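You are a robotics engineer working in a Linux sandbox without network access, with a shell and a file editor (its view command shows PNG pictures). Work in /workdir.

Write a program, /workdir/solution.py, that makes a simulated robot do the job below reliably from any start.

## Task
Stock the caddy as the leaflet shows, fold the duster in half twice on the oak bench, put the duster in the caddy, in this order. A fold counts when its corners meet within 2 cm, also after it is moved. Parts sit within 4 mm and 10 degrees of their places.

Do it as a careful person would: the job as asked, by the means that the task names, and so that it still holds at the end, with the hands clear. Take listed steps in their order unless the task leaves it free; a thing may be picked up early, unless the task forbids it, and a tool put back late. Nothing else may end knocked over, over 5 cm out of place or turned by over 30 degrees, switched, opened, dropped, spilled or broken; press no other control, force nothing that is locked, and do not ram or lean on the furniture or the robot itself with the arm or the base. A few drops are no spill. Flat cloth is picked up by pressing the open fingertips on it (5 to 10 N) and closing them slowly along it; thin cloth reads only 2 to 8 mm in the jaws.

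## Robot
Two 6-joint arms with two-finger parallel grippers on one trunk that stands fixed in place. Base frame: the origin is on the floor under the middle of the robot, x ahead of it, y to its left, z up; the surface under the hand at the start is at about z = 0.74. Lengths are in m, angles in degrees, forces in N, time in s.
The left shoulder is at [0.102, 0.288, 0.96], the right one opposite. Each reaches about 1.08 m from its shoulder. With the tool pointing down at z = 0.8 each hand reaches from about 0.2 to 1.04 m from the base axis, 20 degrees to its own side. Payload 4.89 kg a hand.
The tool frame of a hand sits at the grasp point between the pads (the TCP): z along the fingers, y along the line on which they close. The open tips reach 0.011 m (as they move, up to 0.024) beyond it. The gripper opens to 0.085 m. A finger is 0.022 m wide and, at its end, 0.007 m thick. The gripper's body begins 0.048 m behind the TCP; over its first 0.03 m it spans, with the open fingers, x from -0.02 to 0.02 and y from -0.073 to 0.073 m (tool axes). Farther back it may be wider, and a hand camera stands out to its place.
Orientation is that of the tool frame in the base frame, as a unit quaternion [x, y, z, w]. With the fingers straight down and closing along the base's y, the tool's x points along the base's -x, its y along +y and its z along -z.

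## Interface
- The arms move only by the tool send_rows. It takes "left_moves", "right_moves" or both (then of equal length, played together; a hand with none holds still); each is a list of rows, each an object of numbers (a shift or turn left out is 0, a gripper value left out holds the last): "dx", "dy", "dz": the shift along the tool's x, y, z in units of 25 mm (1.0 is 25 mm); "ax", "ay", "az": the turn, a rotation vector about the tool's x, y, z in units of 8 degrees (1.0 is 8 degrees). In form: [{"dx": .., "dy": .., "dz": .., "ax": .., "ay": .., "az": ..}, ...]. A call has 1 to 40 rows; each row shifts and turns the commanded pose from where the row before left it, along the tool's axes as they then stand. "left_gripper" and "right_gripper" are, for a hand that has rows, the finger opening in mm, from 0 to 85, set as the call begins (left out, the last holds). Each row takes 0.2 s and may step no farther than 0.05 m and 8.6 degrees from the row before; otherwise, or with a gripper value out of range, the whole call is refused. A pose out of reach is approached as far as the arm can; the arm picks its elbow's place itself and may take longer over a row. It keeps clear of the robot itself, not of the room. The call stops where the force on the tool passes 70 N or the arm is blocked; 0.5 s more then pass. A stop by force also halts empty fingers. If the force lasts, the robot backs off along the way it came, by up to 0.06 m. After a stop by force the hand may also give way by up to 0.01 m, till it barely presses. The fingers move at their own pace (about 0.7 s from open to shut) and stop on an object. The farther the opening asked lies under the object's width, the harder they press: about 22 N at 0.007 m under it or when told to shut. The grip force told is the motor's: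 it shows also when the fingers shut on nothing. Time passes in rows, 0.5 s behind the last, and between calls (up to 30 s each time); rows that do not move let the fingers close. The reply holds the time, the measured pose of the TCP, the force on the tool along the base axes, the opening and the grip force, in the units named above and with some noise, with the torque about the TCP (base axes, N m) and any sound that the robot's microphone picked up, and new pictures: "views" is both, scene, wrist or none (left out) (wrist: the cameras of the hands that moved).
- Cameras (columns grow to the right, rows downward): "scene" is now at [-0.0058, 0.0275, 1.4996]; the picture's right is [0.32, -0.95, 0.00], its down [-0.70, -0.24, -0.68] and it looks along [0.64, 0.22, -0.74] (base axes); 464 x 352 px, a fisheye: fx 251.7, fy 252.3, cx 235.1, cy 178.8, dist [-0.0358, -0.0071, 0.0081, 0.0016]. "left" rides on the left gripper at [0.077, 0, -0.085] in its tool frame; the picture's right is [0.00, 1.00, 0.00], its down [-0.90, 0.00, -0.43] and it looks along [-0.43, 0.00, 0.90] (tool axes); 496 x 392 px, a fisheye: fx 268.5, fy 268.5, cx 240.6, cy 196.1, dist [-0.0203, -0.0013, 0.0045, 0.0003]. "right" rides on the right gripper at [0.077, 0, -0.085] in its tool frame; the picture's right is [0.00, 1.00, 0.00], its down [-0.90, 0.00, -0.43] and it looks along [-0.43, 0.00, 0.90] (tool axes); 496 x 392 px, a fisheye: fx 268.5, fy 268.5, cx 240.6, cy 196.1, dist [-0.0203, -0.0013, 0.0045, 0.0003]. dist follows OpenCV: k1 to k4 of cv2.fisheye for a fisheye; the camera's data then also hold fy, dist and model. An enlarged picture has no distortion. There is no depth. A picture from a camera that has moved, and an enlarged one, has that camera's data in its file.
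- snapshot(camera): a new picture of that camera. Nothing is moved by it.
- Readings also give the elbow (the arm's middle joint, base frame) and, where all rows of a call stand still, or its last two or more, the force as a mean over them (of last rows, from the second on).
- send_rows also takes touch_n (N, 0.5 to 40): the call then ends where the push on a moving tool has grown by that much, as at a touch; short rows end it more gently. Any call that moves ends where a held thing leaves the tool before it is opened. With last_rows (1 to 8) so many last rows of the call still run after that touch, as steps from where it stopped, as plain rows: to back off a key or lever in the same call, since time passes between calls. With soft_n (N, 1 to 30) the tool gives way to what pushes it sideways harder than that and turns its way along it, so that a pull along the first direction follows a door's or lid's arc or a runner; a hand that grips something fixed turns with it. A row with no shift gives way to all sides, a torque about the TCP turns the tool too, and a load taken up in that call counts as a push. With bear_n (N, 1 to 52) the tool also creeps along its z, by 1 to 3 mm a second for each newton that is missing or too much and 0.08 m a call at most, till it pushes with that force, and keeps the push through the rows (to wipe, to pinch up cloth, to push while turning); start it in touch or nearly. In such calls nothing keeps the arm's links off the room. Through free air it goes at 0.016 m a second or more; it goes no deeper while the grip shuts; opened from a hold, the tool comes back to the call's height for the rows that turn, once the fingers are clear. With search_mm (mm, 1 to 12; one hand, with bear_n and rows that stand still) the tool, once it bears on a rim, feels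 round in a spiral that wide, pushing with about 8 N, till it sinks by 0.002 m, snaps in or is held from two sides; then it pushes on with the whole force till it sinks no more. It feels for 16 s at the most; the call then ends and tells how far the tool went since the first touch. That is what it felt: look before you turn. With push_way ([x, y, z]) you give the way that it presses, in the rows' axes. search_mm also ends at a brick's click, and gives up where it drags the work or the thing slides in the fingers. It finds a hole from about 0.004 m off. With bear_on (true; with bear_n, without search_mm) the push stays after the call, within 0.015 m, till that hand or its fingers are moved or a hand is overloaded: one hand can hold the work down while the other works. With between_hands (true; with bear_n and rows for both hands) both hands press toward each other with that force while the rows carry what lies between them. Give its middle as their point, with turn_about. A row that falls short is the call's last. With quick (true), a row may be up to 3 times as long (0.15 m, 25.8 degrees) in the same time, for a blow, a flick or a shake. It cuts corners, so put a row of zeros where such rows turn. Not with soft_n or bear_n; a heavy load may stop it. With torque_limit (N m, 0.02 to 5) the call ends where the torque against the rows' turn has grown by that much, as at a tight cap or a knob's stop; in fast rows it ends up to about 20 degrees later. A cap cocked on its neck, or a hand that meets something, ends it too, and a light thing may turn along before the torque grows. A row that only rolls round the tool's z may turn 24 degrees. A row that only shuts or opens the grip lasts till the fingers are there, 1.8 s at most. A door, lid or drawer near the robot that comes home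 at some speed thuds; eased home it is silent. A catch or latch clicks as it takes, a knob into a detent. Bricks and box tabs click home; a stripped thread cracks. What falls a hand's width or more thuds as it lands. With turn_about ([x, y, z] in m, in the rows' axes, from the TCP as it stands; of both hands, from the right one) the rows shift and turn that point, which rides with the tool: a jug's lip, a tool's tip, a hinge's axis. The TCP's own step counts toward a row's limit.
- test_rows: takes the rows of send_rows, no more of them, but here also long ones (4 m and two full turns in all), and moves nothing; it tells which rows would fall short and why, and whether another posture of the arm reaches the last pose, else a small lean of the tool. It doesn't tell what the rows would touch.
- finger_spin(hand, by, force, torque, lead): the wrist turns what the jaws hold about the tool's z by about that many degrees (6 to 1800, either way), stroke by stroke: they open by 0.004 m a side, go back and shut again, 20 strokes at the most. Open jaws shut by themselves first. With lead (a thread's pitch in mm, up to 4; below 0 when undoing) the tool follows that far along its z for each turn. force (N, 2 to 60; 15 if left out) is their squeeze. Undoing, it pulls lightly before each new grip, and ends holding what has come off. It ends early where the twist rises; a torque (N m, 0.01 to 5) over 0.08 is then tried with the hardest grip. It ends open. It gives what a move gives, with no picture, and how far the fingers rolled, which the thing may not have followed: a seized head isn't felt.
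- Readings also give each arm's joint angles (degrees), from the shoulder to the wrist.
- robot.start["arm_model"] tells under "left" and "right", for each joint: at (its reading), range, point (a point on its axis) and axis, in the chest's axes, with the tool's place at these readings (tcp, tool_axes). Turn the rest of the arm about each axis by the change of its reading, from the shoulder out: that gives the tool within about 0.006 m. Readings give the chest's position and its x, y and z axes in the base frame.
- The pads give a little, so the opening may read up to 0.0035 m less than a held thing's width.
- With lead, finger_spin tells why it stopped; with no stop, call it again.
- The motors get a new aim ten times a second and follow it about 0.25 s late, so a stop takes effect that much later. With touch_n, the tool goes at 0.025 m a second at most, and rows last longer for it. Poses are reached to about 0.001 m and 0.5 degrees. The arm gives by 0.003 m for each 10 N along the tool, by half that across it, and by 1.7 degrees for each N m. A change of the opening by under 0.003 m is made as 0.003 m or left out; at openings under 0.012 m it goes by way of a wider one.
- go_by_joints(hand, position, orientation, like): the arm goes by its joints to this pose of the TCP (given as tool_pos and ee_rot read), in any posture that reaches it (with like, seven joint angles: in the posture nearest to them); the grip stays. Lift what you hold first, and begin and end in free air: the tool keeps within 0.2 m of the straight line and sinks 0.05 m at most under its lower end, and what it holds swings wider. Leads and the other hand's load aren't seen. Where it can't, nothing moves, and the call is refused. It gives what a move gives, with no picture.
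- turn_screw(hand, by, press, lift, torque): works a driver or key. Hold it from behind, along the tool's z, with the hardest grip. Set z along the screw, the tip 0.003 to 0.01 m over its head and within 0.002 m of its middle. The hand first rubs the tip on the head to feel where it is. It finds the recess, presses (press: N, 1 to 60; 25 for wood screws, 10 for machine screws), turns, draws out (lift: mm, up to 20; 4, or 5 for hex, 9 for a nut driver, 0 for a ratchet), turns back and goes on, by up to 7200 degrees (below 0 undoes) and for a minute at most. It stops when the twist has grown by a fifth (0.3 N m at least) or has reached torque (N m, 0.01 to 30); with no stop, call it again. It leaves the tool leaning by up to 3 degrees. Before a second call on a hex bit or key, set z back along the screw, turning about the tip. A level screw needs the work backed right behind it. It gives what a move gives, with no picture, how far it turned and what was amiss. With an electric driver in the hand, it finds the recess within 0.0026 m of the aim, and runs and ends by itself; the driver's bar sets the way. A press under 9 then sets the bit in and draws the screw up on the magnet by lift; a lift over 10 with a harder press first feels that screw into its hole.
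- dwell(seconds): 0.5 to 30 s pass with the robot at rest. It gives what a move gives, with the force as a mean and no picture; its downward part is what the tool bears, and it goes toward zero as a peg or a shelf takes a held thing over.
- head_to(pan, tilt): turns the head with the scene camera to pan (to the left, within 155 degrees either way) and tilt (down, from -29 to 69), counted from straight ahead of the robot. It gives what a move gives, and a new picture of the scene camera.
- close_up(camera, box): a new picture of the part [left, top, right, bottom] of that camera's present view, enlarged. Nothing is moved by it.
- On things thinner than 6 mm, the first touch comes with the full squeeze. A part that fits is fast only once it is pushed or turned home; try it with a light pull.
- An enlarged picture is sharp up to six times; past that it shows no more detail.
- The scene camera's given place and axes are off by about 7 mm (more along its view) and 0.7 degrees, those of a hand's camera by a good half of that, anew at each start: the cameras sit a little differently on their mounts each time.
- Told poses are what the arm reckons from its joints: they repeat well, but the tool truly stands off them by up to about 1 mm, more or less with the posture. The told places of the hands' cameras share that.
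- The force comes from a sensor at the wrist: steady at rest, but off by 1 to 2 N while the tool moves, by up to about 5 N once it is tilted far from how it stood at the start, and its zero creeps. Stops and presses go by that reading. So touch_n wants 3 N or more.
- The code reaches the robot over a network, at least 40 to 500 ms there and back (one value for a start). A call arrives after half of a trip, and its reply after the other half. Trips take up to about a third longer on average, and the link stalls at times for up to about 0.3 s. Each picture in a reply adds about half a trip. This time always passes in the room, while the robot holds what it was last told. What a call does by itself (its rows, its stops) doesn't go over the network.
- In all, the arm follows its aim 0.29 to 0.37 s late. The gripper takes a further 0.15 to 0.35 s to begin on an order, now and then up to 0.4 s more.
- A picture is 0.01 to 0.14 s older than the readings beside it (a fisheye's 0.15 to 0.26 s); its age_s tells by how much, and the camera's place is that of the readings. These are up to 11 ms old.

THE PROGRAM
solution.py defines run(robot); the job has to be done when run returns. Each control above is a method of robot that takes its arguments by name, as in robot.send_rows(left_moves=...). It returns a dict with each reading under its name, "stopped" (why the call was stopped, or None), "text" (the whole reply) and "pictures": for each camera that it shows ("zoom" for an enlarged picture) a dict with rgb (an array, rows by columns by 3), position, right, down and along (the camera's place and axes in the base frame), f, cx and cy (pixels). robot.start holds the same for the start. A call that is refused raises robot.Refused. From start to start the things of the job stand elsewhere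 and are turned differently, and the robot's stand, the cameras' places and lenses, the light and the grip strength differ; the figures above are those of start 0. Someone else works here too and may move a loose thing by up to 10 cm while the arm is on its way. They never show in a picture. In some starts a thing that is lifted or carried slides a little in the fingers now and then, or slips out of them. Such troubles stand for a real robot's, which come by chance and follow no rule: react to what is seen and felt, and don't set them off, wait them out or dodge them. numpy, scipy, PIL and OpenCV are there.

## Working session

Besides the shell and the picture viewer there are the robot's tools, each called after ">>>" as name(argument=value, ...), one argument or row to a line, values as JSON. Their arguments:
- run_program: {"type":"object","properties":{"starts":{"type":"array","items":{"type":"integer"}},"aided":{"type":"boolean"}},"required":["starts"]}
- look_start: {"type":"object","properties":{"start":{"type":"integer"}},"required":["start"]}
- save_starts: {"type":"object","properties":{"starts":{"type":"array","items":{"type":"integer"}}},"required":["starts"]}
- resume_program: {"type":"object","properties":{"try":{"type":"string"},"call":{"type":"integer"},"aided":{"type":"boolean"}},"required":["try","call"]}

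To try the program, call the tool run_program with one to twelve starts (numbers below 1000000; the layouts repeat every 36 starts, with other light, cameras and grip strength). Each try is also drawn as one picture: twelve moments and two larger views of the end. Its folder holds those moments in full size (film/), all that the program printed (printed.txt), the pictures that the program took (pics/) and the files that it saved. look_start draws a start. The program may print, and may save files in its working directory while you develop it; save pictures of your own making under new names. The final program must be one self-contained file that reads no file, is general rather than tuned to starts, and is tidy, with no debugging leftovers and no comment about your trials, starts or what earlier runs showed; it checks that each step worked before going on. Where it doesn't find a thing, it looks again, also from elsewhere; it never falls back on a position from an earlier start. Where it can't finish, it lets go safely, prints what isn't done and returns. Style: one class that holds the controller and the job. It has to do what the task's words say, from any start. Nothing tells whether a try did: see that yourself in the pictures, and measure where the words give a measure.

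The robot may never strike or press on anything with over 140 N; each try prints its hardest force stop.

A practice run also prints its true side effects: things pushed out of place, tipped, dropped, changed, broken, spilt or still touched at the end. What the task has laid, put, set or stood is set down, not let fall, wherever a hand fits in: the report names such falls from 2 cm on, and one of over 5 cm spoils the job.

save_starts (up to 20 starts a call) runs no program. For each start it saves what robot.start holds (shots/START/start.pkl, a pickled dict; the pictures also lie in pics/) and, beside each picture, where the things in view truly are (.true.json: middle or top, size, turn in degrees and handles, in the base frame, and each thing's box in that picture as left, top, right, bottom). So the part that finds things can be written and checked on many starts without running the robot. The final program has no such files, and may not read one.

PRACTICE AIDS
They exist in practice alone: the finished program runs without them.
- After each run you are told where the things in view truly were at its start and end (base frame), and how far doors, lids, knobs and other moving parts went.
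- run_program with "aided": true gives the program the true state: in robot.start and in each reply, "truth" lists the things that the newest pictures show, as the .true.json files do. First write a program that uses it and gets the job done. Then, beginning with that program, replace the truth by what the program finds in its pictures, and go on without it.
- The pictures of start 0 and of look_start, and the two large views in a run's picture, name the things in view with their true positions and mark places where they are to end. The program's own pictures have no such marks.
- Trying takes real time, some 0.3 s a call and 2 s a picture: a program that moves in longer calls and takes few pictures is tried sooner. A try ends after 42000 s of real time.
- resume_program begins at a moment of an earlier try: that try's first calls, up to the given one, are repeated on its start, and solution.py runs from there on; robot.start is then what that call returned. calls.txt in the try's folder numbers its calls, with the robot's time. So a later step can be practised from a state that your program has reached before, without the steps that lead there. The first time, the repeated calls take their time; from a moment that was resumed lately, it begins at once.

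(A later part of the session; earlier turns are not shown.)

View /tmp/a.png

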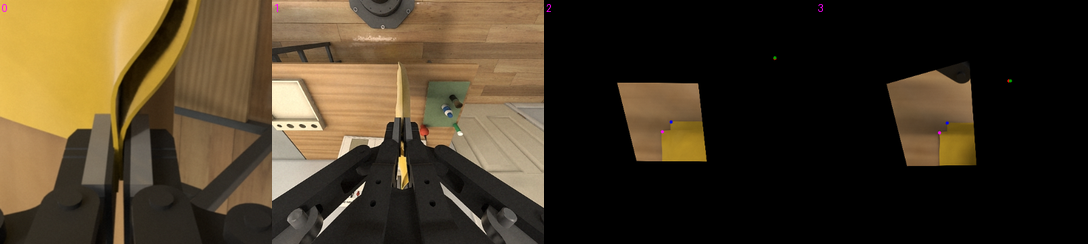

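```bash
cd /workdir && ls src dev && wc -l src/*.py
```

```text
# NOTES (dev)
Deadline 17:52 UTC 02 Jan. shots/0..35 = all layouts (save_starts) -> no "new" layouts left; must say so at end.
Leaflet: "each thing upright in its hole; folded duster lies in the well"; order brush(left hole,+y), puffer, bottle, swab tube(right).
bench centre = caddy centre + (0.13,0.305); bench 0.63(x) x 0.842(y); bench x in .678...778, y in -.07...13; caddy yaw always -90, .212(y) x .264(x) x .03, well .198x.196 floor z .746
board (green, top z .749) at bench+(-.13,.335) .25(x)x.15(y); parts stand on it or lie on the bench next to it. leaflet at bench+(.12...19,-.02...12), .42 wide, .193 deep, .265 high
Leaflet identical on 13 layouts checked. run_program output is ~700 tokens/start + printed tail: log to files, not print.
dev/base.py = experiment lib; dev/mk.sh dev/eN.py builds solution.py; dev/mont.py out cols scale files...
Sim speed: ~1x real when cloth untouched, ~4x slower once cloth is touched. Pinch (open 45, touch, bear_n 7, close in steps) works; TCP z ~0.7654 closed, width .0024 on a corner.
Hanging by corner: kite, flaps inward, adjacent corners near axis.
dev:
base.py
brief.py
c1.py
c2.py
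c3.py
c4.py
cc.py
cl.py
col.py
cs.py
e1.py
e10.py
e11.py
e12.py
e13.py
e14.py
e15.py
e2.py
e3.py
e4.py
e5.py
e6.py
e7.py
e8.py
e9.py
e_cloth_b1.txt
e_cloth_classic.txt
e_cloth_mfold2.txt
e_cloth_turnstow.txt
ed.py
f1.py
first.py
lay.py
lg.sh
lib.py
mk.sh
mk2.sh
mkres.py
mock.py
mont.py
o.png
p.py
pol.py
sheet.py
show.py
summ.py
summ2.py
t1.py
t2.py
t3.py
t4.py
v.py

src:
a_head.py
b_1caddy.py
b_2parts.py
c_motion.py
d_1bearings.py
d_2stock.py
e_cloth.py
f_job.py
y_dbg.py
y_state.py
z1.py
z2.py
z3.py
z4.py
z5.py
z6.py
z7.py
  188 src/a_head.py
   79 src/b_1caddy.py
  152 src/b_2parts.py
  148 src/c_motion.py
   66 src/d_1bearings.py
  331 src/d_2stock.py
  326 src/e_cloth.py
   23 src/f_job.py
   94 src/y_dbg.py
   19 src/y_state.py
    7 src/z1.py
   29 src/z2.py
    7 src/z3.py
   11 src/z4.py
    5 src/z5.py
   29 src/z6.py
   19 src/z7.py
 1533 total
```

```bash
cd /workdir && cat src/e_cloth.py
```

```text
    # ---------------------------------------------------------------- handling the duster

    def survey(self, offset=(0.03, 0), half=(0.23, 0.28), distance=0.48, lift=0.001, hand=None):
        """The duster's outline and area, seen from above a point that is counted from the work place."""
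        target = self.work + [*offset, lift]
        view = self.look(hand or self.nearer_hand(target), target, (*half, 0), distance)
        picture, grid = plan_view(view, target, half, target[2])
        return largest_outline(is_duster(picture), grid)

    def find_duster(self):
        """The duster's outline and area, at the work place or else anywhere on the bench."""
        for offset in ((0.03, 0), (0.03, -0.28), (0.03, 0.28), (0.15, -0.3), (0.15, 0.3)):
            outline, area = self.survey(offset)
            if area > 0.004:
                return outline, area
        raise Trouble("the duster is not to be seen")

    def measure(self, *where):
        """The four edges of the folded duster."""
        outline, area = self.survey(*where, hand="right")
        if area < 0.015:
            raise Mishap("the duster does not lie where it was laid")
        return fit_quad(outline)

    def room_to_pinch(self, spot, yaw):
        fingers = [spot + direction(yaw + 90) * reach for reach in (-0.03, 0, 0.03)]
        things = [thing for thing in (self.board, rectangle(self.caddy, CADDY)) if thing is not None]
        clear = all(outside(thing, finger) > 0.018 for thing in things for finger in fingers)
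        return clear and all(-0.01 < finger[0] - self.edge < 0.33 for finger in fingers)

    def approach(self, grips, height):
        """Legs that bring the hands down over grips, {hand: (spot, yaw)} with or without a lean after the yaw."""
        legs = [{hand: self.raised(hand) for hand in grips}]
        if len(grips) == 2:
            apart = (grips["left"][0] - grips["right"][0]) * 0.15
            apart[1] = max(apart[1] + 0.04, 0.15 - 3 * apart[1])
            legs.append({hand: pose(at(spot + SIDE[hand] * apart, TRAVEL_Z + 0.04), *attitude)
                         for hand, (spot, *attitude) in grips.items()})
        return legs + [{hand: pose(at(spot, z), *attitude) for hand, (spot, *attitude) in grips.items()}
                       for z in (TRAVEL_Z, height)]

    def holding(self, hands=HANDS):
        return [hand for hand in hands if EMPTY < self.opening(hand) < 0.02]

    def pinch(self, grips, opening=50, force=7, come=True, floor=BENCH_Z):
        """Press the open fingertips on the cloth and close them along it; gives the hands that hold."""
        touch = floor + TIP - retreat(opening)
        if not self.follow(self.approach(grips, touch + 0.012)[0 if come else -1:], grip=opening):
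            return []
        self.follow(self.approach(grips, touch)[-1:], step=0.004, bear_n=force, rest=1)
        if max(self.place(hand)[2] for hand in grips) > touch + 0.014:
            return []
        for width in (25, 0) if opening <= 60 else (50, 35, 20, 0):
            self.wait(grips, 3, grip=width, bear_n=force)
        self.follow([{hand: shifted(self.pose(hand), dz=0.012) for hand in grips}], rest=1)
        return self.holding(grips)

    def grab(self, grips, inward):
        """Pinch, and try again a little farther in with a hand that got nothing."""
        held = self.pinch(grips)
        for bite in (0.008, 0.016):
            again = {hand: (spot + inward[hand] * bite, yaw) for hand, (spot, yaw) in grips.items()
                     if hand not in held and np.linalg.norm(self.place(hand)[:2] - spot) < 0.02}
            if again:
                held += self.pinch(again, 65, come=False)
        loose = [hand for hand in grips if hand not in held]
        if loose:
            self.let_go(loose, np.zeros(2), 50)
        return held

    def tow(self, legs, **options):
        """Move hands that hold the duster, and make sure that they still do."""
        if not self.follow(legs, **options) or len(self.holding(legs[-1])) < len(legs[-1]):
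            raise Mishap("the duster slipped or could not be carried")

    def let_go(self, hands, away, opening=28):
        """Open, draw the fingers off the cloth and make sure that none of it came along."""
        for _ in range(3):
            self.wait(hands, grip=opening)
            low = {hand: self.pose(hand) for hand in hands}
            self.follow([{hand: shifted(q, away * reach, rise) for hand, q in low.items()}
                         for reach, rise in ((0.012, 0.006), (0.015, 0.04), (0.015, 0.1))], step=0.03)
            self.wait(hands, 3, grip=0)
            hands = self.holding(hands)
            if not hands:
                return
            self.follow([{hand: shifted(low[hand], dz=0.02) for hand in hands}])
            opening = 70

    def abreast(self, x, z, span, yaws, y=0.0, slew=0.0, lean=(0, 0)):
        """The hands of yaws side by side, about a point that is counted from the work place."""
        half = at(direction(90 + slew) * span / 2, 0)
        return {hand: pose(self.work + [x, y, z] + SIDE[hand] * half, yaw + slew, lean) for hand, yaw in yaws.items()}

    def lifting(self, poses, x, height):
        """Legs that lift two grips and swing them side by side; also their span and their yaws there."""
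        line = (poses["left"] - poses["right"])[:2]
        middle = (poses["left"] + poses["right"])[:2] / 2 - self.work[:2]
        span, slew = np.linalg.norm(line), wrap(heading(line) - 90)
        yaws = {hand: poses[hand][3] - slew for hand in HANDS}
        legs = [self.abreast(middle[0] * (1 - t) + x * t, z, span, yaws, middle[1] * (1 - t), slew * (1 - t))
                for t, z in ((0, 0.12), (1 / 3, 0.2), (2 / 3, max(0.2, height - 0.06)), (1, height))]
        return legs, span, yaws

    def pair_grips(self, left, right):
        """Grips at two spots, with the jaws closing across the line between them."""
        line = heading(right - left)
        swing = wrap(-90 - line) / 2
        return {hand: (spot, self.easy_yaw(hand, spot, line + swing) - swing)
                for hand, spot in zip(HANDS, (left, right))}

    def trail_out(self, hand):
        """Let the duster hang from one hand and lay it out long across the bench."""
        self.park(OTHER[hand])
        yaw, side = self.pose(hand)[3], SIDE[hand]
        way = [(-0.07, 0.17, 0.47), (-0.07, 0.17, 0.41), (-0.06, 0.1, 0.36), (-0.03, -0.03, 0.2), (0, -0.155, 0.034)]
        self.move(hand, self.raised(hand, TRAVEL_Z + 0.03),
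                  *[pose(self.work + [x, y * side, z], yaw) for x, y, z in way])
        self.let_go([hand], np.array([0, -side]))

    def draw_over_edge(self, span, yaws, low, end):
        """Lower the hanging cloth in front of the bench and draw it over the edge, which smooths it."""
        high = self.place("right")[2] - BENCH_Z
        self.tow([self.abreast(-0.2, z, span, yaws) for z in (high, low)], step=0.035)
        way = [(-0.15, 0.055 + (low - 0.09) / 2), (-0.09, 0.045), (end, 0.031)]
        self.tow([self.abreast(x, z, span, yaws) for x, z in way], step=0.025)

    def hang_and_lay(self):
        """Let the duster hang from both hands, pull its upper edge taut and lay it down."""
        legs, span, yaws = self.lifting({hand: self.pose(hand) for hand in HANDS}, -0.135, 0.37)
        self.tow(legs, rest=1)
        if span < 0.32 and not self.follow([self.abreast(-0.135, 0.37, 0.33, yaws)], step=0.004, touch_n=3.5):
            span = np.linalg.norm(self.place("left") - self.place("right")) - 0.008
        else:
            span = max(span, 0.33)
        self.tow([self.abreast(-0.135, 0.37, span, yaws)], step=0.01)
        self.draw_over_edge(span, yaws, 0.14, 0.125)
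        self.let_go(HANDS, np.array([1, 0]))

    def ranked_pairs(self, outline, area, tried):
        """Pairs of tips to hang the duster by, the most promising first; tried lists the last hangings."""
        tips, ranked = outline_tips(outline), []
        for i, one in enumerate(tips):
            for other in tips[:i]:
                line, middle = one.place - other.place, (one.place + other.place) / 2
                length = np.linalg.norm(line)
                if not 0.22 < length < 0.42:
                    continue
                off = np.abs((outline - one.place) @ [-line[1], line[0]]) / length
                bulge = min(off[other.index:one.index].max(), np.r_[off[:other.index], off[one.index:]].max())
                score = one.merit + other.merit
                if area < 0.042 and not tried:
                    score = score / 2 + length / 0.03
                else:
                    score -= max(0, (0.305 if area > 0.07 else 0.28) - length) / 0.015
                    score -= max(0, length - 0.335) / 0.02 + min(bulge, 0.04) / 0.04 + 6 * middle[0]
                    score -= 4 * sum(abs(area - then) < 0.004 and np.linalg.norm(middle - there) < 0.04
                                     for then, there in tried)
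                ranked.append((score, one, other))
        return [pair for _, *pair in sorted(ranked, key=lambda entry: -entry[0])]

    def take_two(self, outline, area, tried):
        """Pinch the best pair of tips that the hands can get at; None if there is none."""
        for pair in self.ranked_pairs(outline, area, tried)[:8]:
            pair.sort(key=lambda tip: -tip.place[1])
            for left, right in (pair, pair[::-1]):
                if left.place[1] - right.place[1] < -0.06:
                    continue
                for bite in (0.027, 0.04):
                    grips = self.pair_grips(*(tip.place + tip.inward * bite for tip in (left, right)))
                    if all(self.room_to_pinch(*grip) for grip in grips.values()):
                        legs = self.approach(grips, BENCH_Z + TIP)
                        if self.reachable(legs + self.lifting(legs[-1], -0.135, 0.37)[0]):
                            tried.append((area, (left.place + right.place) / 2))
                            return self.grab(grips, {"left": left.inward, "right": right.inward})
                        break
        return None

    def take_one(self, outline, boldness):
        """Pinch the sharpest tip that a hand can get at."""
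        tips = outline_tips(outline)
        tips.sort(key=lambda tip: tip.bend / 40 - np.linalg.norm(tip.place - outline.mean(0)) / 0.03
                  + tip.place[0] / 0.06 + boldness * self.dice.normal())
        first = self.nearer_hand(self.work)
        for bite in (0.027, 0.05):
            for tip in tips:
                spot = tip.place + tip.inward * bite
                for hand in (first, OTHER[first]):
                    grips = {hand: (spot, self.easy_yaw(hand, spot, heading(tip.inward)))}
                    if self.room_to_pinch(*grips[hand]):
                        self.park(OTHER[hand])
                        if self.reachable(self.approach(grips, BENCH_Z + TIP)):
                            return self.grab(grips, {hand: tip.inward})
        return []

    def spread_out(self):
        """Hang the duster up and lay it down until it lies open; gives its edges."""
        tried = None
        for attempt in range(24):
            outline, area = self.find_duster()
            if area > 0.07:
                sheet = fit_quad(outline)
                self.debug("SHEET", sheet)
                if sheet.edges[0] > DUSTER - 0.008 and sheet.edges[2] > DUSTER - 0.017 and sheet.stray < 0.02:
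                    return sheet
            held = None if tried is None or len(tried) > 4 else self.take_two(outline, area, tried)
            if held is None:
                held = self.take_one(outline, min(attempt / 8, 1))
            if len(held) == 2:
                self.hang_and_lay()
            elif held:
                self.trail_out(held[0])
                tried = []
        raise Trouble("the duster would not lie open")

    def first_fold(self, sheet):
        """Pinch the middles of the side hems, let the halves hang together and trail them down, end on to the robot."""
        near_left, near_right, far_right, far_left = sheet.corners
        left = near_left + unit(far_left - near_left) * (DUSTER / 2 + 0.002)
        right = near_right + unit(far_right - near_right) * (DUSTER / 2 + 0.002)
        inset, yaw = unit(right - left) * 0.02, heading(left - right)
        if len(self.pinch({"left": (left + inset, yaw), "right": (right - inset, yaw)})) < 2:
            raise Mishap("the hems were not caught")
        held = {hand: self.pose(hand) for hand in HANDS}
        span, yaws = np.linalg.norm(self.place("left") - self.place("right")), dict.fromkeys(HANDS, 90)
        x = self.edge - OVERHANG + DUSTER / 2 - self.work[0]
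        y = max(min(-self.work[1], 0.03), rectangle(self.caddy, CADDY)[:, 1].max() + 0.125 - self.work[1])
        self.tow([{hand: shifted(q, dz=0.16) for hand, q in held.items()}], step=0.02, rest=2)
        self.debug("HANG")
        self.tow([self.abreast(x, 0.2, span, yaws, (y + 0.188) * t, -90 * t) for t in np.linspace(0, 1, 16)],
                 step=0.02, rest=3)
        way = [(0.188, 0.172, 0), (0.128, 0.156, 0), (0.068, 0.13, 0), (0.005, 0.088, -10), (-0.071, 0.031, -20)]
        self.tow([self.abreast(x, z, span, yaws, y + aside, -90, (0, lean)) for aside, z, lean in way], step=0.015)
        self.debug("LAID")
        self.let_go(HANDS, np.array([0, -1]), 20)
        return self.measure((x, y), (0.2, 0.13), 0.42, 0.002)

    def clasp(self, frame, x, z, pitch, spread=0.0):
        """Poses with the fingertips side by side, x ahead in a frame and z up, and the wrists pitched ahead."""
        span, yaw = self.grasp
        poses = {}
        for hand, side in SIDE.items():
            turn = Rotation.from_euler("ZYX", [frame[2], pitch, -SPLAY * side], degrees=True) * rotation(pose(UP, yaw))
            tips = at(placed(frame, [x, side * (span / 2 + spread)]), BENCH_Z + z)
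            poses[hand] = pose(tips - turn.apply(UP) * TIP, *attitude(turn, frame[2] + yaw))
        return poses

    def carry(self, frame, *way, step=0.012):
        """Lead the clasped edge through stops (x, z, pitch) in a frame."""
        self.tow([self.clasp(frame, *stop) for stop in way], step=step, rest=2)

    def swing(self, start, end, z):
        """Carry the hanging duster from one frame to another, slowly enough for it to keep still."""
        self.tow([self.clasp(start + (end - start) * t, 0, z, 0) for t in np.linspace(0, 1, 20)], rest=4)

    def take_overhang(self, piece, yaw):
        """Take the edge that juts over the bench's front by its faces; gives the frame of the grips and their depth."""
        left, right = (corner_of(piece.outline, [-1, side]) for side in (1, -1))
        jut = self.edge - np.array([left[0], right[0]])
        self.debug("JUT", mm(jut))
        if jut.min() < 0.012 or jut.max() > 0.04:
            raise Mishap("the duster does not jut over the bench's edge as it should")
        frame = np.array([self.edge, (left[1] + right[1]) / 2, 0])
        self.grasp = (left[1] - right[1] - 2 * GRIP_INSET, yaw)

        def under(x, z, opening=85):
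            """Poses with the tips of the lower fingers there."""
            jaw = opening / 2000 * direction(-PITCH) + retreat(opening) * direction(-PITCH - 90)
            return self.clasp(frame, x + jaw[0], z + jaw[1], PITCH)

        self.park(*HANDS)
        way = [self.clasp(frame, 0, 0.2, 0, 0.12), self.clasp(frame, -0.01, 0.1, PITCH / 2),
               under(-0.04, -0.005), under(-0.022, -0.033)]
        if not (self.follow(way, grip=85) and self.follow([under(-0.003, -0.033)], step=0.006, touch_n=6)):
            raise Mishap("the hands did not get under the duster")
        self.follow([under(-0.003, 0.001), under(-0.001, 0.005)], step=0.006)
        for opening in (68, 51, 34, 17, 0):
            self.follow([under(-0.001, 0.007, opening)], step=0.005, grip=opening, rest=1)
        self.debug("JAWS")
        if len(self.holding()) < 2:
            raise Mishap("the edge of the duster was not caught")
        return frame, jut[0]

    def far_corner(self, near):
        """The far left corner of the strip, near a place, seen by the left hand while it holds the other end."""
        target = at(near, BENCH_Z + 0.003)
        picture, grid = plan_view(self.enlarge("left", target, (0.05, 0.05, 0)), target, (0.05, 0.05), target[2])
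        outline, area = largest_outline(is_duster(picture), grid)
        if area < 0.0009:
            raise Mishap("the end of the duster is not where it should be")
        self.debug("FAR", corner_of(outline, [1, 1]) - self.work[:2])
        return corner_of(outline, [1, 1])

    def second_fold(self, strip):
        """Hang the strip by its end, trail half of it along the bench's edge and lay the other half back on that."""
        frame, bite = self.take_overhang(strip, 90)
        self.carry(frame, (-0.01, 0.05, PITCH), (-0.02, 0.115, PITCH / 2), (-0.03, 0.22, 0), (0, 0.33, 0), step=0.016)
        half = self.grasp[0] / 2 + GRIP_INSET
        lane = np.array([self.edge - OVERHANG + half, frame[1] + DUSTER / 4, -90])
        self.swing(frame, lane + [0, 0.07, 0], 0.33)
        self.debug("HANG")
        self.carry(lane, (-0.07, 0.3, 0), (-0.01, 0.283, 0), (0.05, 0.258, 0), (0.11, 0.22, 0), (0.17, 0.175, 0),
                   (0.22, 0.13, 0), (0.16, 0.14, 0), step=0.015)
        corner = lane[:2] + [half, 0]
        for way in ((0.135, 0.145, 0), (0.095, 0.115, -8), (0.06, 0.08, -18)), ((0.013, 0.03, -26), (0, 0.012, -30)):
            corner = self.far_corner(corner)
            lane[:2] = corner - [half, bite]
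            self.carry(lane, *way)
        self.debug("LAID")
        self.let_go(HANDS, np.array([0, 1]), 18)
        self.move("left", shifted(self.raised("left", TRAVEL_Z + 0.03), (0.03, 0.15)))
        return self.measure((-0.11, corner[1] - DUSTER / 4 - self.work[1]), (0.14, 0.13), 0.36, 0.004)

    def stow(self, packet):
        """Hang the packet by its front edge and draw it over the caddy's left wall into the well, the same face up."""
        frame, _ = self.take_overhang(packet, -90)
        self.carry(frame, (0, 0.05, PITCH), (0.025, 0.12, PITCH / 2), (0.05, 0.19, 0), step=0.015)
        self.debug("HANG")
        well = np.array([*placed(self.caddy, WELL), self.caddy[2] + 90])
        self.swing(frame + [0.05, 0, 0], well + [0, 0.15, 0], 0.19)
        self.carry(well, (0.15, 0.17, 0), (0.135, 0.15, 0), (0.075, 0.105, 8), (0.015, 0.06, 15), (-0.047, 0.02, 18))
        self.debug("LAID")
        self.let_go(HANDS, -direction(well[2]), 20)
        self.move("left", shifted(self.raised("left", TRAVEL_Z + 0.03), (-0.03, 0.15)))
        return self.measure(well[:2] - self.work[:2], (0.097, 0.11), 0.36, 0.01)
```

```bash
cd /workdir && cat src/a_head.py src/c_motion.py
```

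```text
"""Stock the caddy, fold the duster twice on the bench and lay it in the caddy's well.

A pose is [x, y, z, yaw, lean_x, lean_y]: the TCP in the base frame (m), the turn of the
downward tool about the vertical, and how far its wrist leans toward +x and +y (degrees).
"""
from itertools import product
from types import SimpleNamespace

import cv2
import numpy as np
from scipy.ndimage import gaussian_filter1d, grey_closing, map_coordinates, maximum_filter1d
from scipy.optimize import least_squares, minimize
from scipy.spatial.transform import Rotation

HANDS = ("left", "right")
OTHER = {"left": "right", "right": "left"}
SIDE = {"left": 1, "right": -1}
BASE_AXIS = {"left": np.array([0.06, 0.42]), "right": np.array([0.06, -0.42])}
TOOL_DOWN = Rotation.from_quat([0, 1, 0, 0])
CAMERA_PLACE = np.array([0.077, 0.0, -0.085])
CAMERA_AXES = np.array([[0, 1, 0], [-0.903, 0, -0.4297], [-0.4297, 0, 0.903]]).T

BENCH_Z = 0.74
TIP = 0.0255            # from the TCP to the shut fingertips
TRAVEL_Z = 0.90         # the fingertips clear everything that stands on the bench
DUSTER = 0.315          # side of the duster
OVERHANG = 0.021        # of an edge of the duster that is to be taken by its faces
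GRIP_INSET = 0.014      # from the side hems to the middle of the fingers that hold such an edge
SPLAY = 7               # outward lean of two hands that work side by side
PITCH = -36             # of hands that reach under an overhang
EMPTY = 0.0012          # jaws that read less than this hold nothing


class Trouble(Exception):
    """A step that cannot be finished."""


class Mishap(Exception):
    """Something has gone wrong with the duster, so that it has to be spread out anew."""


def unit(v):
    return np.asarray(v, float) / (np.linalg.norm(v) + 1e-12)


def heading(v):
    return np.degrees(np.arctan2(v[1], v[0]))


def direction(angle):
    return np.array([np.cos(np.radians(angle)), np.sin(np.radians(angle))])


def wrap(angle, middle=0.0, span=360.0):
    return (angle - middle + span / 2) % span - span / 2 + middle


def at(xy, z):
    return np.array([xy[0], xy[1], z], float)


def pose(place, yaw=0.0, lean=(0.0, 0.0)):
    return np.array([*place, yaw, *lean], float)


def shifted(q, xy=(0.0, 0.0), dz=0.0):
    return q + [xy[0], xy[1], dz, 0, 0, 0]


def rotation(q):
    lean = Rotation.from_rotvec([-q[5], q[4], 0], degrees=True)
    return lean * Rotation.from_euler("z", q[3], degrees=True) * TOOL_DOWN


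def attitude(turn, yaw):
    """Yaw and leans of a tool that is turned so, with the yaw nearest to the given one."""
    up = turn.apply([0, 0, -1])
    lean = unit(up[:2]) * np.degrees(np.arccos(np.clip(up[2], -1, 1)))
    upright = Rotation.from_rotvec([lean[1], -lean[0], 0], degrees=True) * turn
    return wrap(heading(upright.apply([-1, 0, 0])), yaw), lean


def retreat(opening):
    """How far the fingertips have drawn back at an opening (mm)."""
    return np.interp(opening, [30, 45, 65, 85], [0, 0.001, 0.005, 0.0135])


def project(view, points):
    """Pixels of base-frame points."""
    p = (np.asarray(points, float) - view.place) @ view.axes
    if view.dist is None:
        return p[..., :2] / p[..., 2:] * view.focus + view.centre
    r = np.hypot(p[..., 0], p[..., 1]) + 1e-12
    t = np.arctan2(r, p[..., 2])
    bent = t * np.polyval([*view.dist[::-1], 1], t * t)
    return p[..., :2] * (bent / r)[..., None] * view.focus + view.centre


def plan_view(view, centre, half, z, grain=0.001):
    """The picture laid onto a level plane, and the xy of each of its pixels."""
    ahead, across = (np.arange(h - grain / 2, -h, -grain) for h in half)
    grid = np.stack(np.broadcast_arrays(centre[0] + ahead[:, None], centre[1] + across, z), -1)
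    pixels = project(view, grid).astype(np.float32)
    return cv2.remap(view.rgb, pixels[..., 0], pixels[..., 1], cv2.INTER_LINEAR), grid[..., :2]


def hues(rgb, blur=1.0):
    """Log ratios red/green and green/blue, and the log brightness."""
    level = np.log(cv2.GaussianBlur(rgb.astype(np.float32), (0, 0), blur) + 8)
    return level[..., 0] - level[..., 1], level[..., 1] - level[..., 2], level.mean(-1)


def is_duster(rgb):
    red, yellow, _ = hues(rgb)
    return (yellow > 0.56) & (red > 0.03) & (red < 0.4)


def is_board(rgb):
    red, yellow, _ = hues(rgb, 2)
    return (red < 0) & (yellow - red > 0.2)


def largest_outline(mask, grid, step=0.002):
    """Counter-clockwise outline of the largest patch, evenly spaced, and its area."""
    mask = cv2.morphologyEx(mask.astype(np.uint8), cv2.MORPH_CLOSE, np.ones((3, 3)))
    patches = cv2.findContours(mask, cv2.RETR_EXTERNAL, cv2.CHAIN_APPROX_NONE)[0]
    patch = max(patches, key=cv2.contourArea, default=())
    if len(patch) < 20:
        return None, 0.0
    ring = grid[patch[:, 0, 1], patch[:, 0, 0]]
    area = np.sum(ring[:, 0] * np.roll(ring[:, 1], -1) - ring[:, 1] * np.roll(ring[:, 0], -1)) / 2
    ring = np.vstack([ring, ring[:1]])[::1 if area > 0 else -1]
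    along = np.r_[0, np.cumsum(np.hypot(*np.diff(ring, axis=0).T))]
    stops = np.arange(0, along[-1], step)
    return np.c_[np.interp(stops, along, ring[:, 0]), np.interp(stops, along, ring[:, 1])], abs(area)


def fit_quad(outline):
    """Four straight edges through an outline; corners near-left, near-right, far-right, far-left."""
    turn = wrap(cv2.minAreaRect(np.float32(outline * 1000))[2], 0, 90)
    lines = []
    for normal in (direction(turn + a) for a in (180, 270, 0, 90)):
        tangent = np.array([-normal[1], normal[0]])
        u, v = outline @ tangent, outline @ normal
        edge = (np.abs(u - (u.max() + u.min()) / 2) < 0.38 * np.ptp(u)) & (v > (v.max() + v.min()) / 2)
        slope, offset = np.polyfit(u[edge], v[edge], 1)
        lines.append(np.r_[normal - slope * tangent, offset] / np.hypot(1, slope))
    lines = np.array(lines)
    corners = np.array([np.linalg.solve(lines[[i - 1, i], :2], lines[[i - 1, i], 2]) for i in range(4)])
    return SimpleNamespace(
        outline=outline,
        corners=corners,
        edges=np.hypot(*(np.roll(corners, -1, 0) - corners).T),
        stray=np.abs((outline @ lines[:, :2].T - lines[:, 2]).max(1)).max(),
        gaps=np.array([np.hypot(*(outline - c).T).min() for c in corners]))


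def corner_of(outline, signs):
    """The corner of a squarely lying outline that points along signs of x and y, from the edges beside it."""
    points = outline * signs
    beside = np.abs(points[points.sum(1).argmax()] - points - 0.015) < 0.01
    return np.array([points[beside[:, 1], 0].max(), points[beside[:, 0], 1].max()]) * signs


def outline_tips(outline):
    """Convex bends of an outline, each rated by how much it looks like a corner of the cloth."""
    ring = gaussian_filter1d(outline, 1, axis=0, mode="wrap")
    back, ahead = np.roll(ring, 12, 0) - ring, np.roll(ring, -12, 0) - ring
    bend = (heading(back.T) - heading(ahead.T)) % 360
    tips = []
    for i in np.nonzero((-bend == maximum_filter1d(-bend, 21, mode="wrap")) & (bend < 160))[0]:
        arms, waviness = [], 0.0
        for way in (-1, 1):
            arm = ring[(i + way * np.arange(3, 26)) % len(ring)]
            _, spread, axes = np.linalg.svd(arm - arm.mean(0))
            arms.append(axes[0] * np.sign(axes[0] @ (arm[-1] - arm[0])))
            waviness += spread[1] / np.sqrt(len(arm))
        angle = np.degrees(np.arccos(np.clip(arms[0] @ arms[1], -1, 1)))
        inward = unit(ring[(i + np.arange(-15, 16)) % len(ring)].mean(0) - ring[i])
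        merit = -max(0, angle - 100) / 25 - max(0, 80 - angle) / 80 - min(waviness, 0.006) / 0.004
        tips.append(SimpleNamespace(index=i, place=ring[i], inward=inward, bend=bend[i], merit=merit))
    return tips


def outside(polygon, point):
    """Distance of a point from a polygon, negative inside."""
    return -cv2.pointPolygonTest(np.float32(polygon * 1000), tuple(map(float, point * 1000)), True) / 1000


class Job:
    """The controller of the two arms and their cameras, and the job that it does."""

    def __init__(self, robot):
        self.robot = robot
        self.state = robot.start
        self.lens = {hand: robot.start["pictures"][hand] for hand in HANDS}
        self.mount = {hand: np.zeros(6) for hand in HANDS}
        self.dice = np.random.default_rng(0)
        self.edge = 0.35        # x of the bench's front edge, once it is seen
        self.work = None        # middle of the free stretch of bench between caddy and board
        self.caddy = None
        self.board = None
        self.heap = None
        self.seen = {}

    # ---------------------------------------------------------------- moving

    def call(self, control, **arguments):
        reply = getattr(self.robot, control)(**arguments)
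        if "left_tool_pos" in reply:
            self.state = reply
        return reply

    def place(self, hand):
        return np.array(self.state[hand + "_tool_pos"], float)

    def turn(self, hand):
        return Rotation.from_quat(self.state[hand + "_ee_rot"])

    def opening(self, hand):
        return self.state[hand + "_grip_width"]

    def pose(self, hand):
        """The hand's pose, with the yaw counted as far as the wrist has really turned."""
        joints = self.state[hand + "_joint angles"]
        return pose(self.place(hand), *attitude(self.turn(hand), (joints[6] - joints[0]) * SIDE[hand]))

    def raised(self, hand, z=TRAVEL_Z):
        now = self.pose(hand)
        return pose(at(now, z), now[3], now[4:] * (now[2] > z - 0.03)) if now[2] < z else now

    def easy_yaw(self, hand, place, yaw, span=180.0):
        """Of the equivalent yaws, the one nearest the middle of the wrist's range."""
        return wrap(yaw, heading(place[:2] - BASE_AXIS[hand]) + 12 * SIDE[hand], span)

    def rows(self, legs, step, swing):
        """Rows that lead through legs, a list of {hand: pose}."""
        aim = {hand: self.pose(hand) for hand in legs[0]}
        rows = {hand: [] for hand in aim}
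        for leg in legs:
            ways = {hand: leg[hand] - aim[hand] for hand in aim}
            count = max(max(np.linalg.norm(way[:3]) / step, (abs(way[3]) + np.hypot(*way[4:])) / swing)
                        for way in ways.values())
            count = max(1, int(np.ceil(count - 1e-6)))
            for hand, way in ways.items():
                for _ in range(count):
                    back = rotation(aim[hand]).inv()
                    aim[hand] = aim[hand] + way / count
                    shift = back.apply(way[:3] / count) / 0.025
                    twist = (back * rotation(aim[hand])).as_rotvec(degrees=True) / 8
                    rows[hand].append(dict(zip(("dx", "dy", "dz", "ax", "ay", "az"), map(float, [*shift, *twist]))))
        return rows

    def follow(self, legs, step=0.045, grip=None, rest=0, **options):
        """Move the hands through legs; tells whether they got there."""
        rows = {hand: part + [{"dx": 0.0}] * rest for hand, part in self.rows(legs, step, 8.4).items()}
        for first in range(0, len(rows[next(iter(rows))]), 40):
            moves = {hand + "_moves": part[first:first + 40] for hand, part in rows.items()}
            if grip is not None:
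                moves.update({hand + "_gripper": float(grip) for hand in rows})
            if self.call("send_rows", **moves, **options)["stopped"]:
                return False
        return all(np.linalg.norm(self.place(hand) - q[:3]) < 0.006 for hand, q in legs[-1].items())

    def move(self, hand, *poses, **options):
        return self.follow([{hand: q} for q in poses], **options)

    def wait(self, hands, rows=2, **options):
        return self.follow([{hand: self.pose(hand) for hand in hands}], rest=rows - 1, **options)

    def reachable(self, legs):
        rows = self.rows(legs, 0.2, 45)
        try:
            reply = self.call("test_rows", **{hand + "_moves": part for hand, part in rows.items()})
        except self.robot.Refused:
            return False
        return "hand would fall short" not in reply["text"]

    def route(self, hand, goal, height=TRAVEL_Z):
        """Poses that lead up, across and down to a goal, and keep back from the leaflet on the way."""
        start, end = self.raised(hand, height), shifted(goal, dz=max(0.0, height - goal[2]))
        far = self.edge + 0.29 if abs(end[1] - start[1]) > 0.15 else np.inf
        return [start, *[shifted(q, (far - q[0], 0)) for q in (start, end) if q[0] > far], end, goal]

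    def park(self, *hands, grip=None):
        """Take hands up and out to their own sides."""
        for hand in hands:
            goal = pose([0.42, 0.55 * SIDE[hand], BENCH_Z + 0.28])
            if np.linalg.norm(self.place(hand) - goal[:3]) > 0.02:
                self.move(hand, *self.route(hand, goal), grip=grip)
            if np.linalg.norm(self.place(hand) - goal[:3]) > 0.08:
                self.untangle(hand, goal)

    def untangle(self, hand, goal):
        """Bring an arm that straight moves leave stuck back to the posture that it began in."""
        try:
            self.call("go_by_joints", hand=hand, position=goal[:3].tolist(), orientation=rotation(goal).as_quat().tolist(),
                      like=list(self.robot.start[hand + "_joint angles"]))
        except self.robot.Refused:
            raise Trouble(f"the {hand} arm is stuck") from None

    # ---------------------------------------------------------------- seeing

    def view(self, hand, picture):
        """A picture with its camera, put right by what is known of the camera's mount."""
        return remounted(SimpleNamespace(
            rgb=picture["rgb"], dist=picture.get("dist"), place=np.array(picture["position"]),
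            axes=Rotation.from_matrix(np.c_[picture["right"], picture["down"], picture["along"]]).as_matrix(),
            focus=np.array([picture["f"], picture.get("fy", picture["f"])]),
            centre=np.array([picture["cx"], picture["cy"]])), self.mount[hand])

    def enlarge(self, hand, target, half):
        """An enlarged picture from a hand's camera that takes in a box about the target."""
        turn = self.turn(hand)
        right, down, along = (turn.as_matrix() @ CAMERA_AXES).T
        whole = self.view(hand, dict(self.lens[hand], position=self.place(hand) + turn.apply(CAMERA_PLACE),
                                     right=right, down=down, along=along))
        pixels = project(whole, target + (np.indices((3, 3, 3)).reshape(3, -1).T - 1) * half)
        size = np.array(whole.rgb.shape[1::-1])
        low = np.clip(pixels.min(0), 0, size - 40)
        high = np.clip(pixels.max(0), low + 40, size)
        reply = self.call("close_up", camera=hand, box=[int(v) for v in (*low, *high)])
        view = self.view(hand, reply["pictures"]["zoom"])
        view.scale = view.focus[0] / ((target - view.place) @ view.axes[:, 2])
        return view

    def look(self, hand, target, half, distance, slant=(0, 0), yaw=0.0, grip=0):
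        """Bring the hand's camera that far over the target, slanting toward +x and +y, and take a picture."""
        goal = pose(target, yaw, slant + 8.5 * direction(yaw))
        goal[:3] -= rotation(goal).apply(CAMERA_PLACE + distance * unit([-0.15, 0, 1]))
        self.park(OTHER[hand])
        self.move(hand, *self.route(hand, goal), grip=grip, rest=2)
        return self.enlarge(hand, target, half)

    def nearer_hand(self, place):
        return min(HANDS, key=lambda hand: np.linalg.norm(place[:2] - BASE_AXIS[hand]))
```

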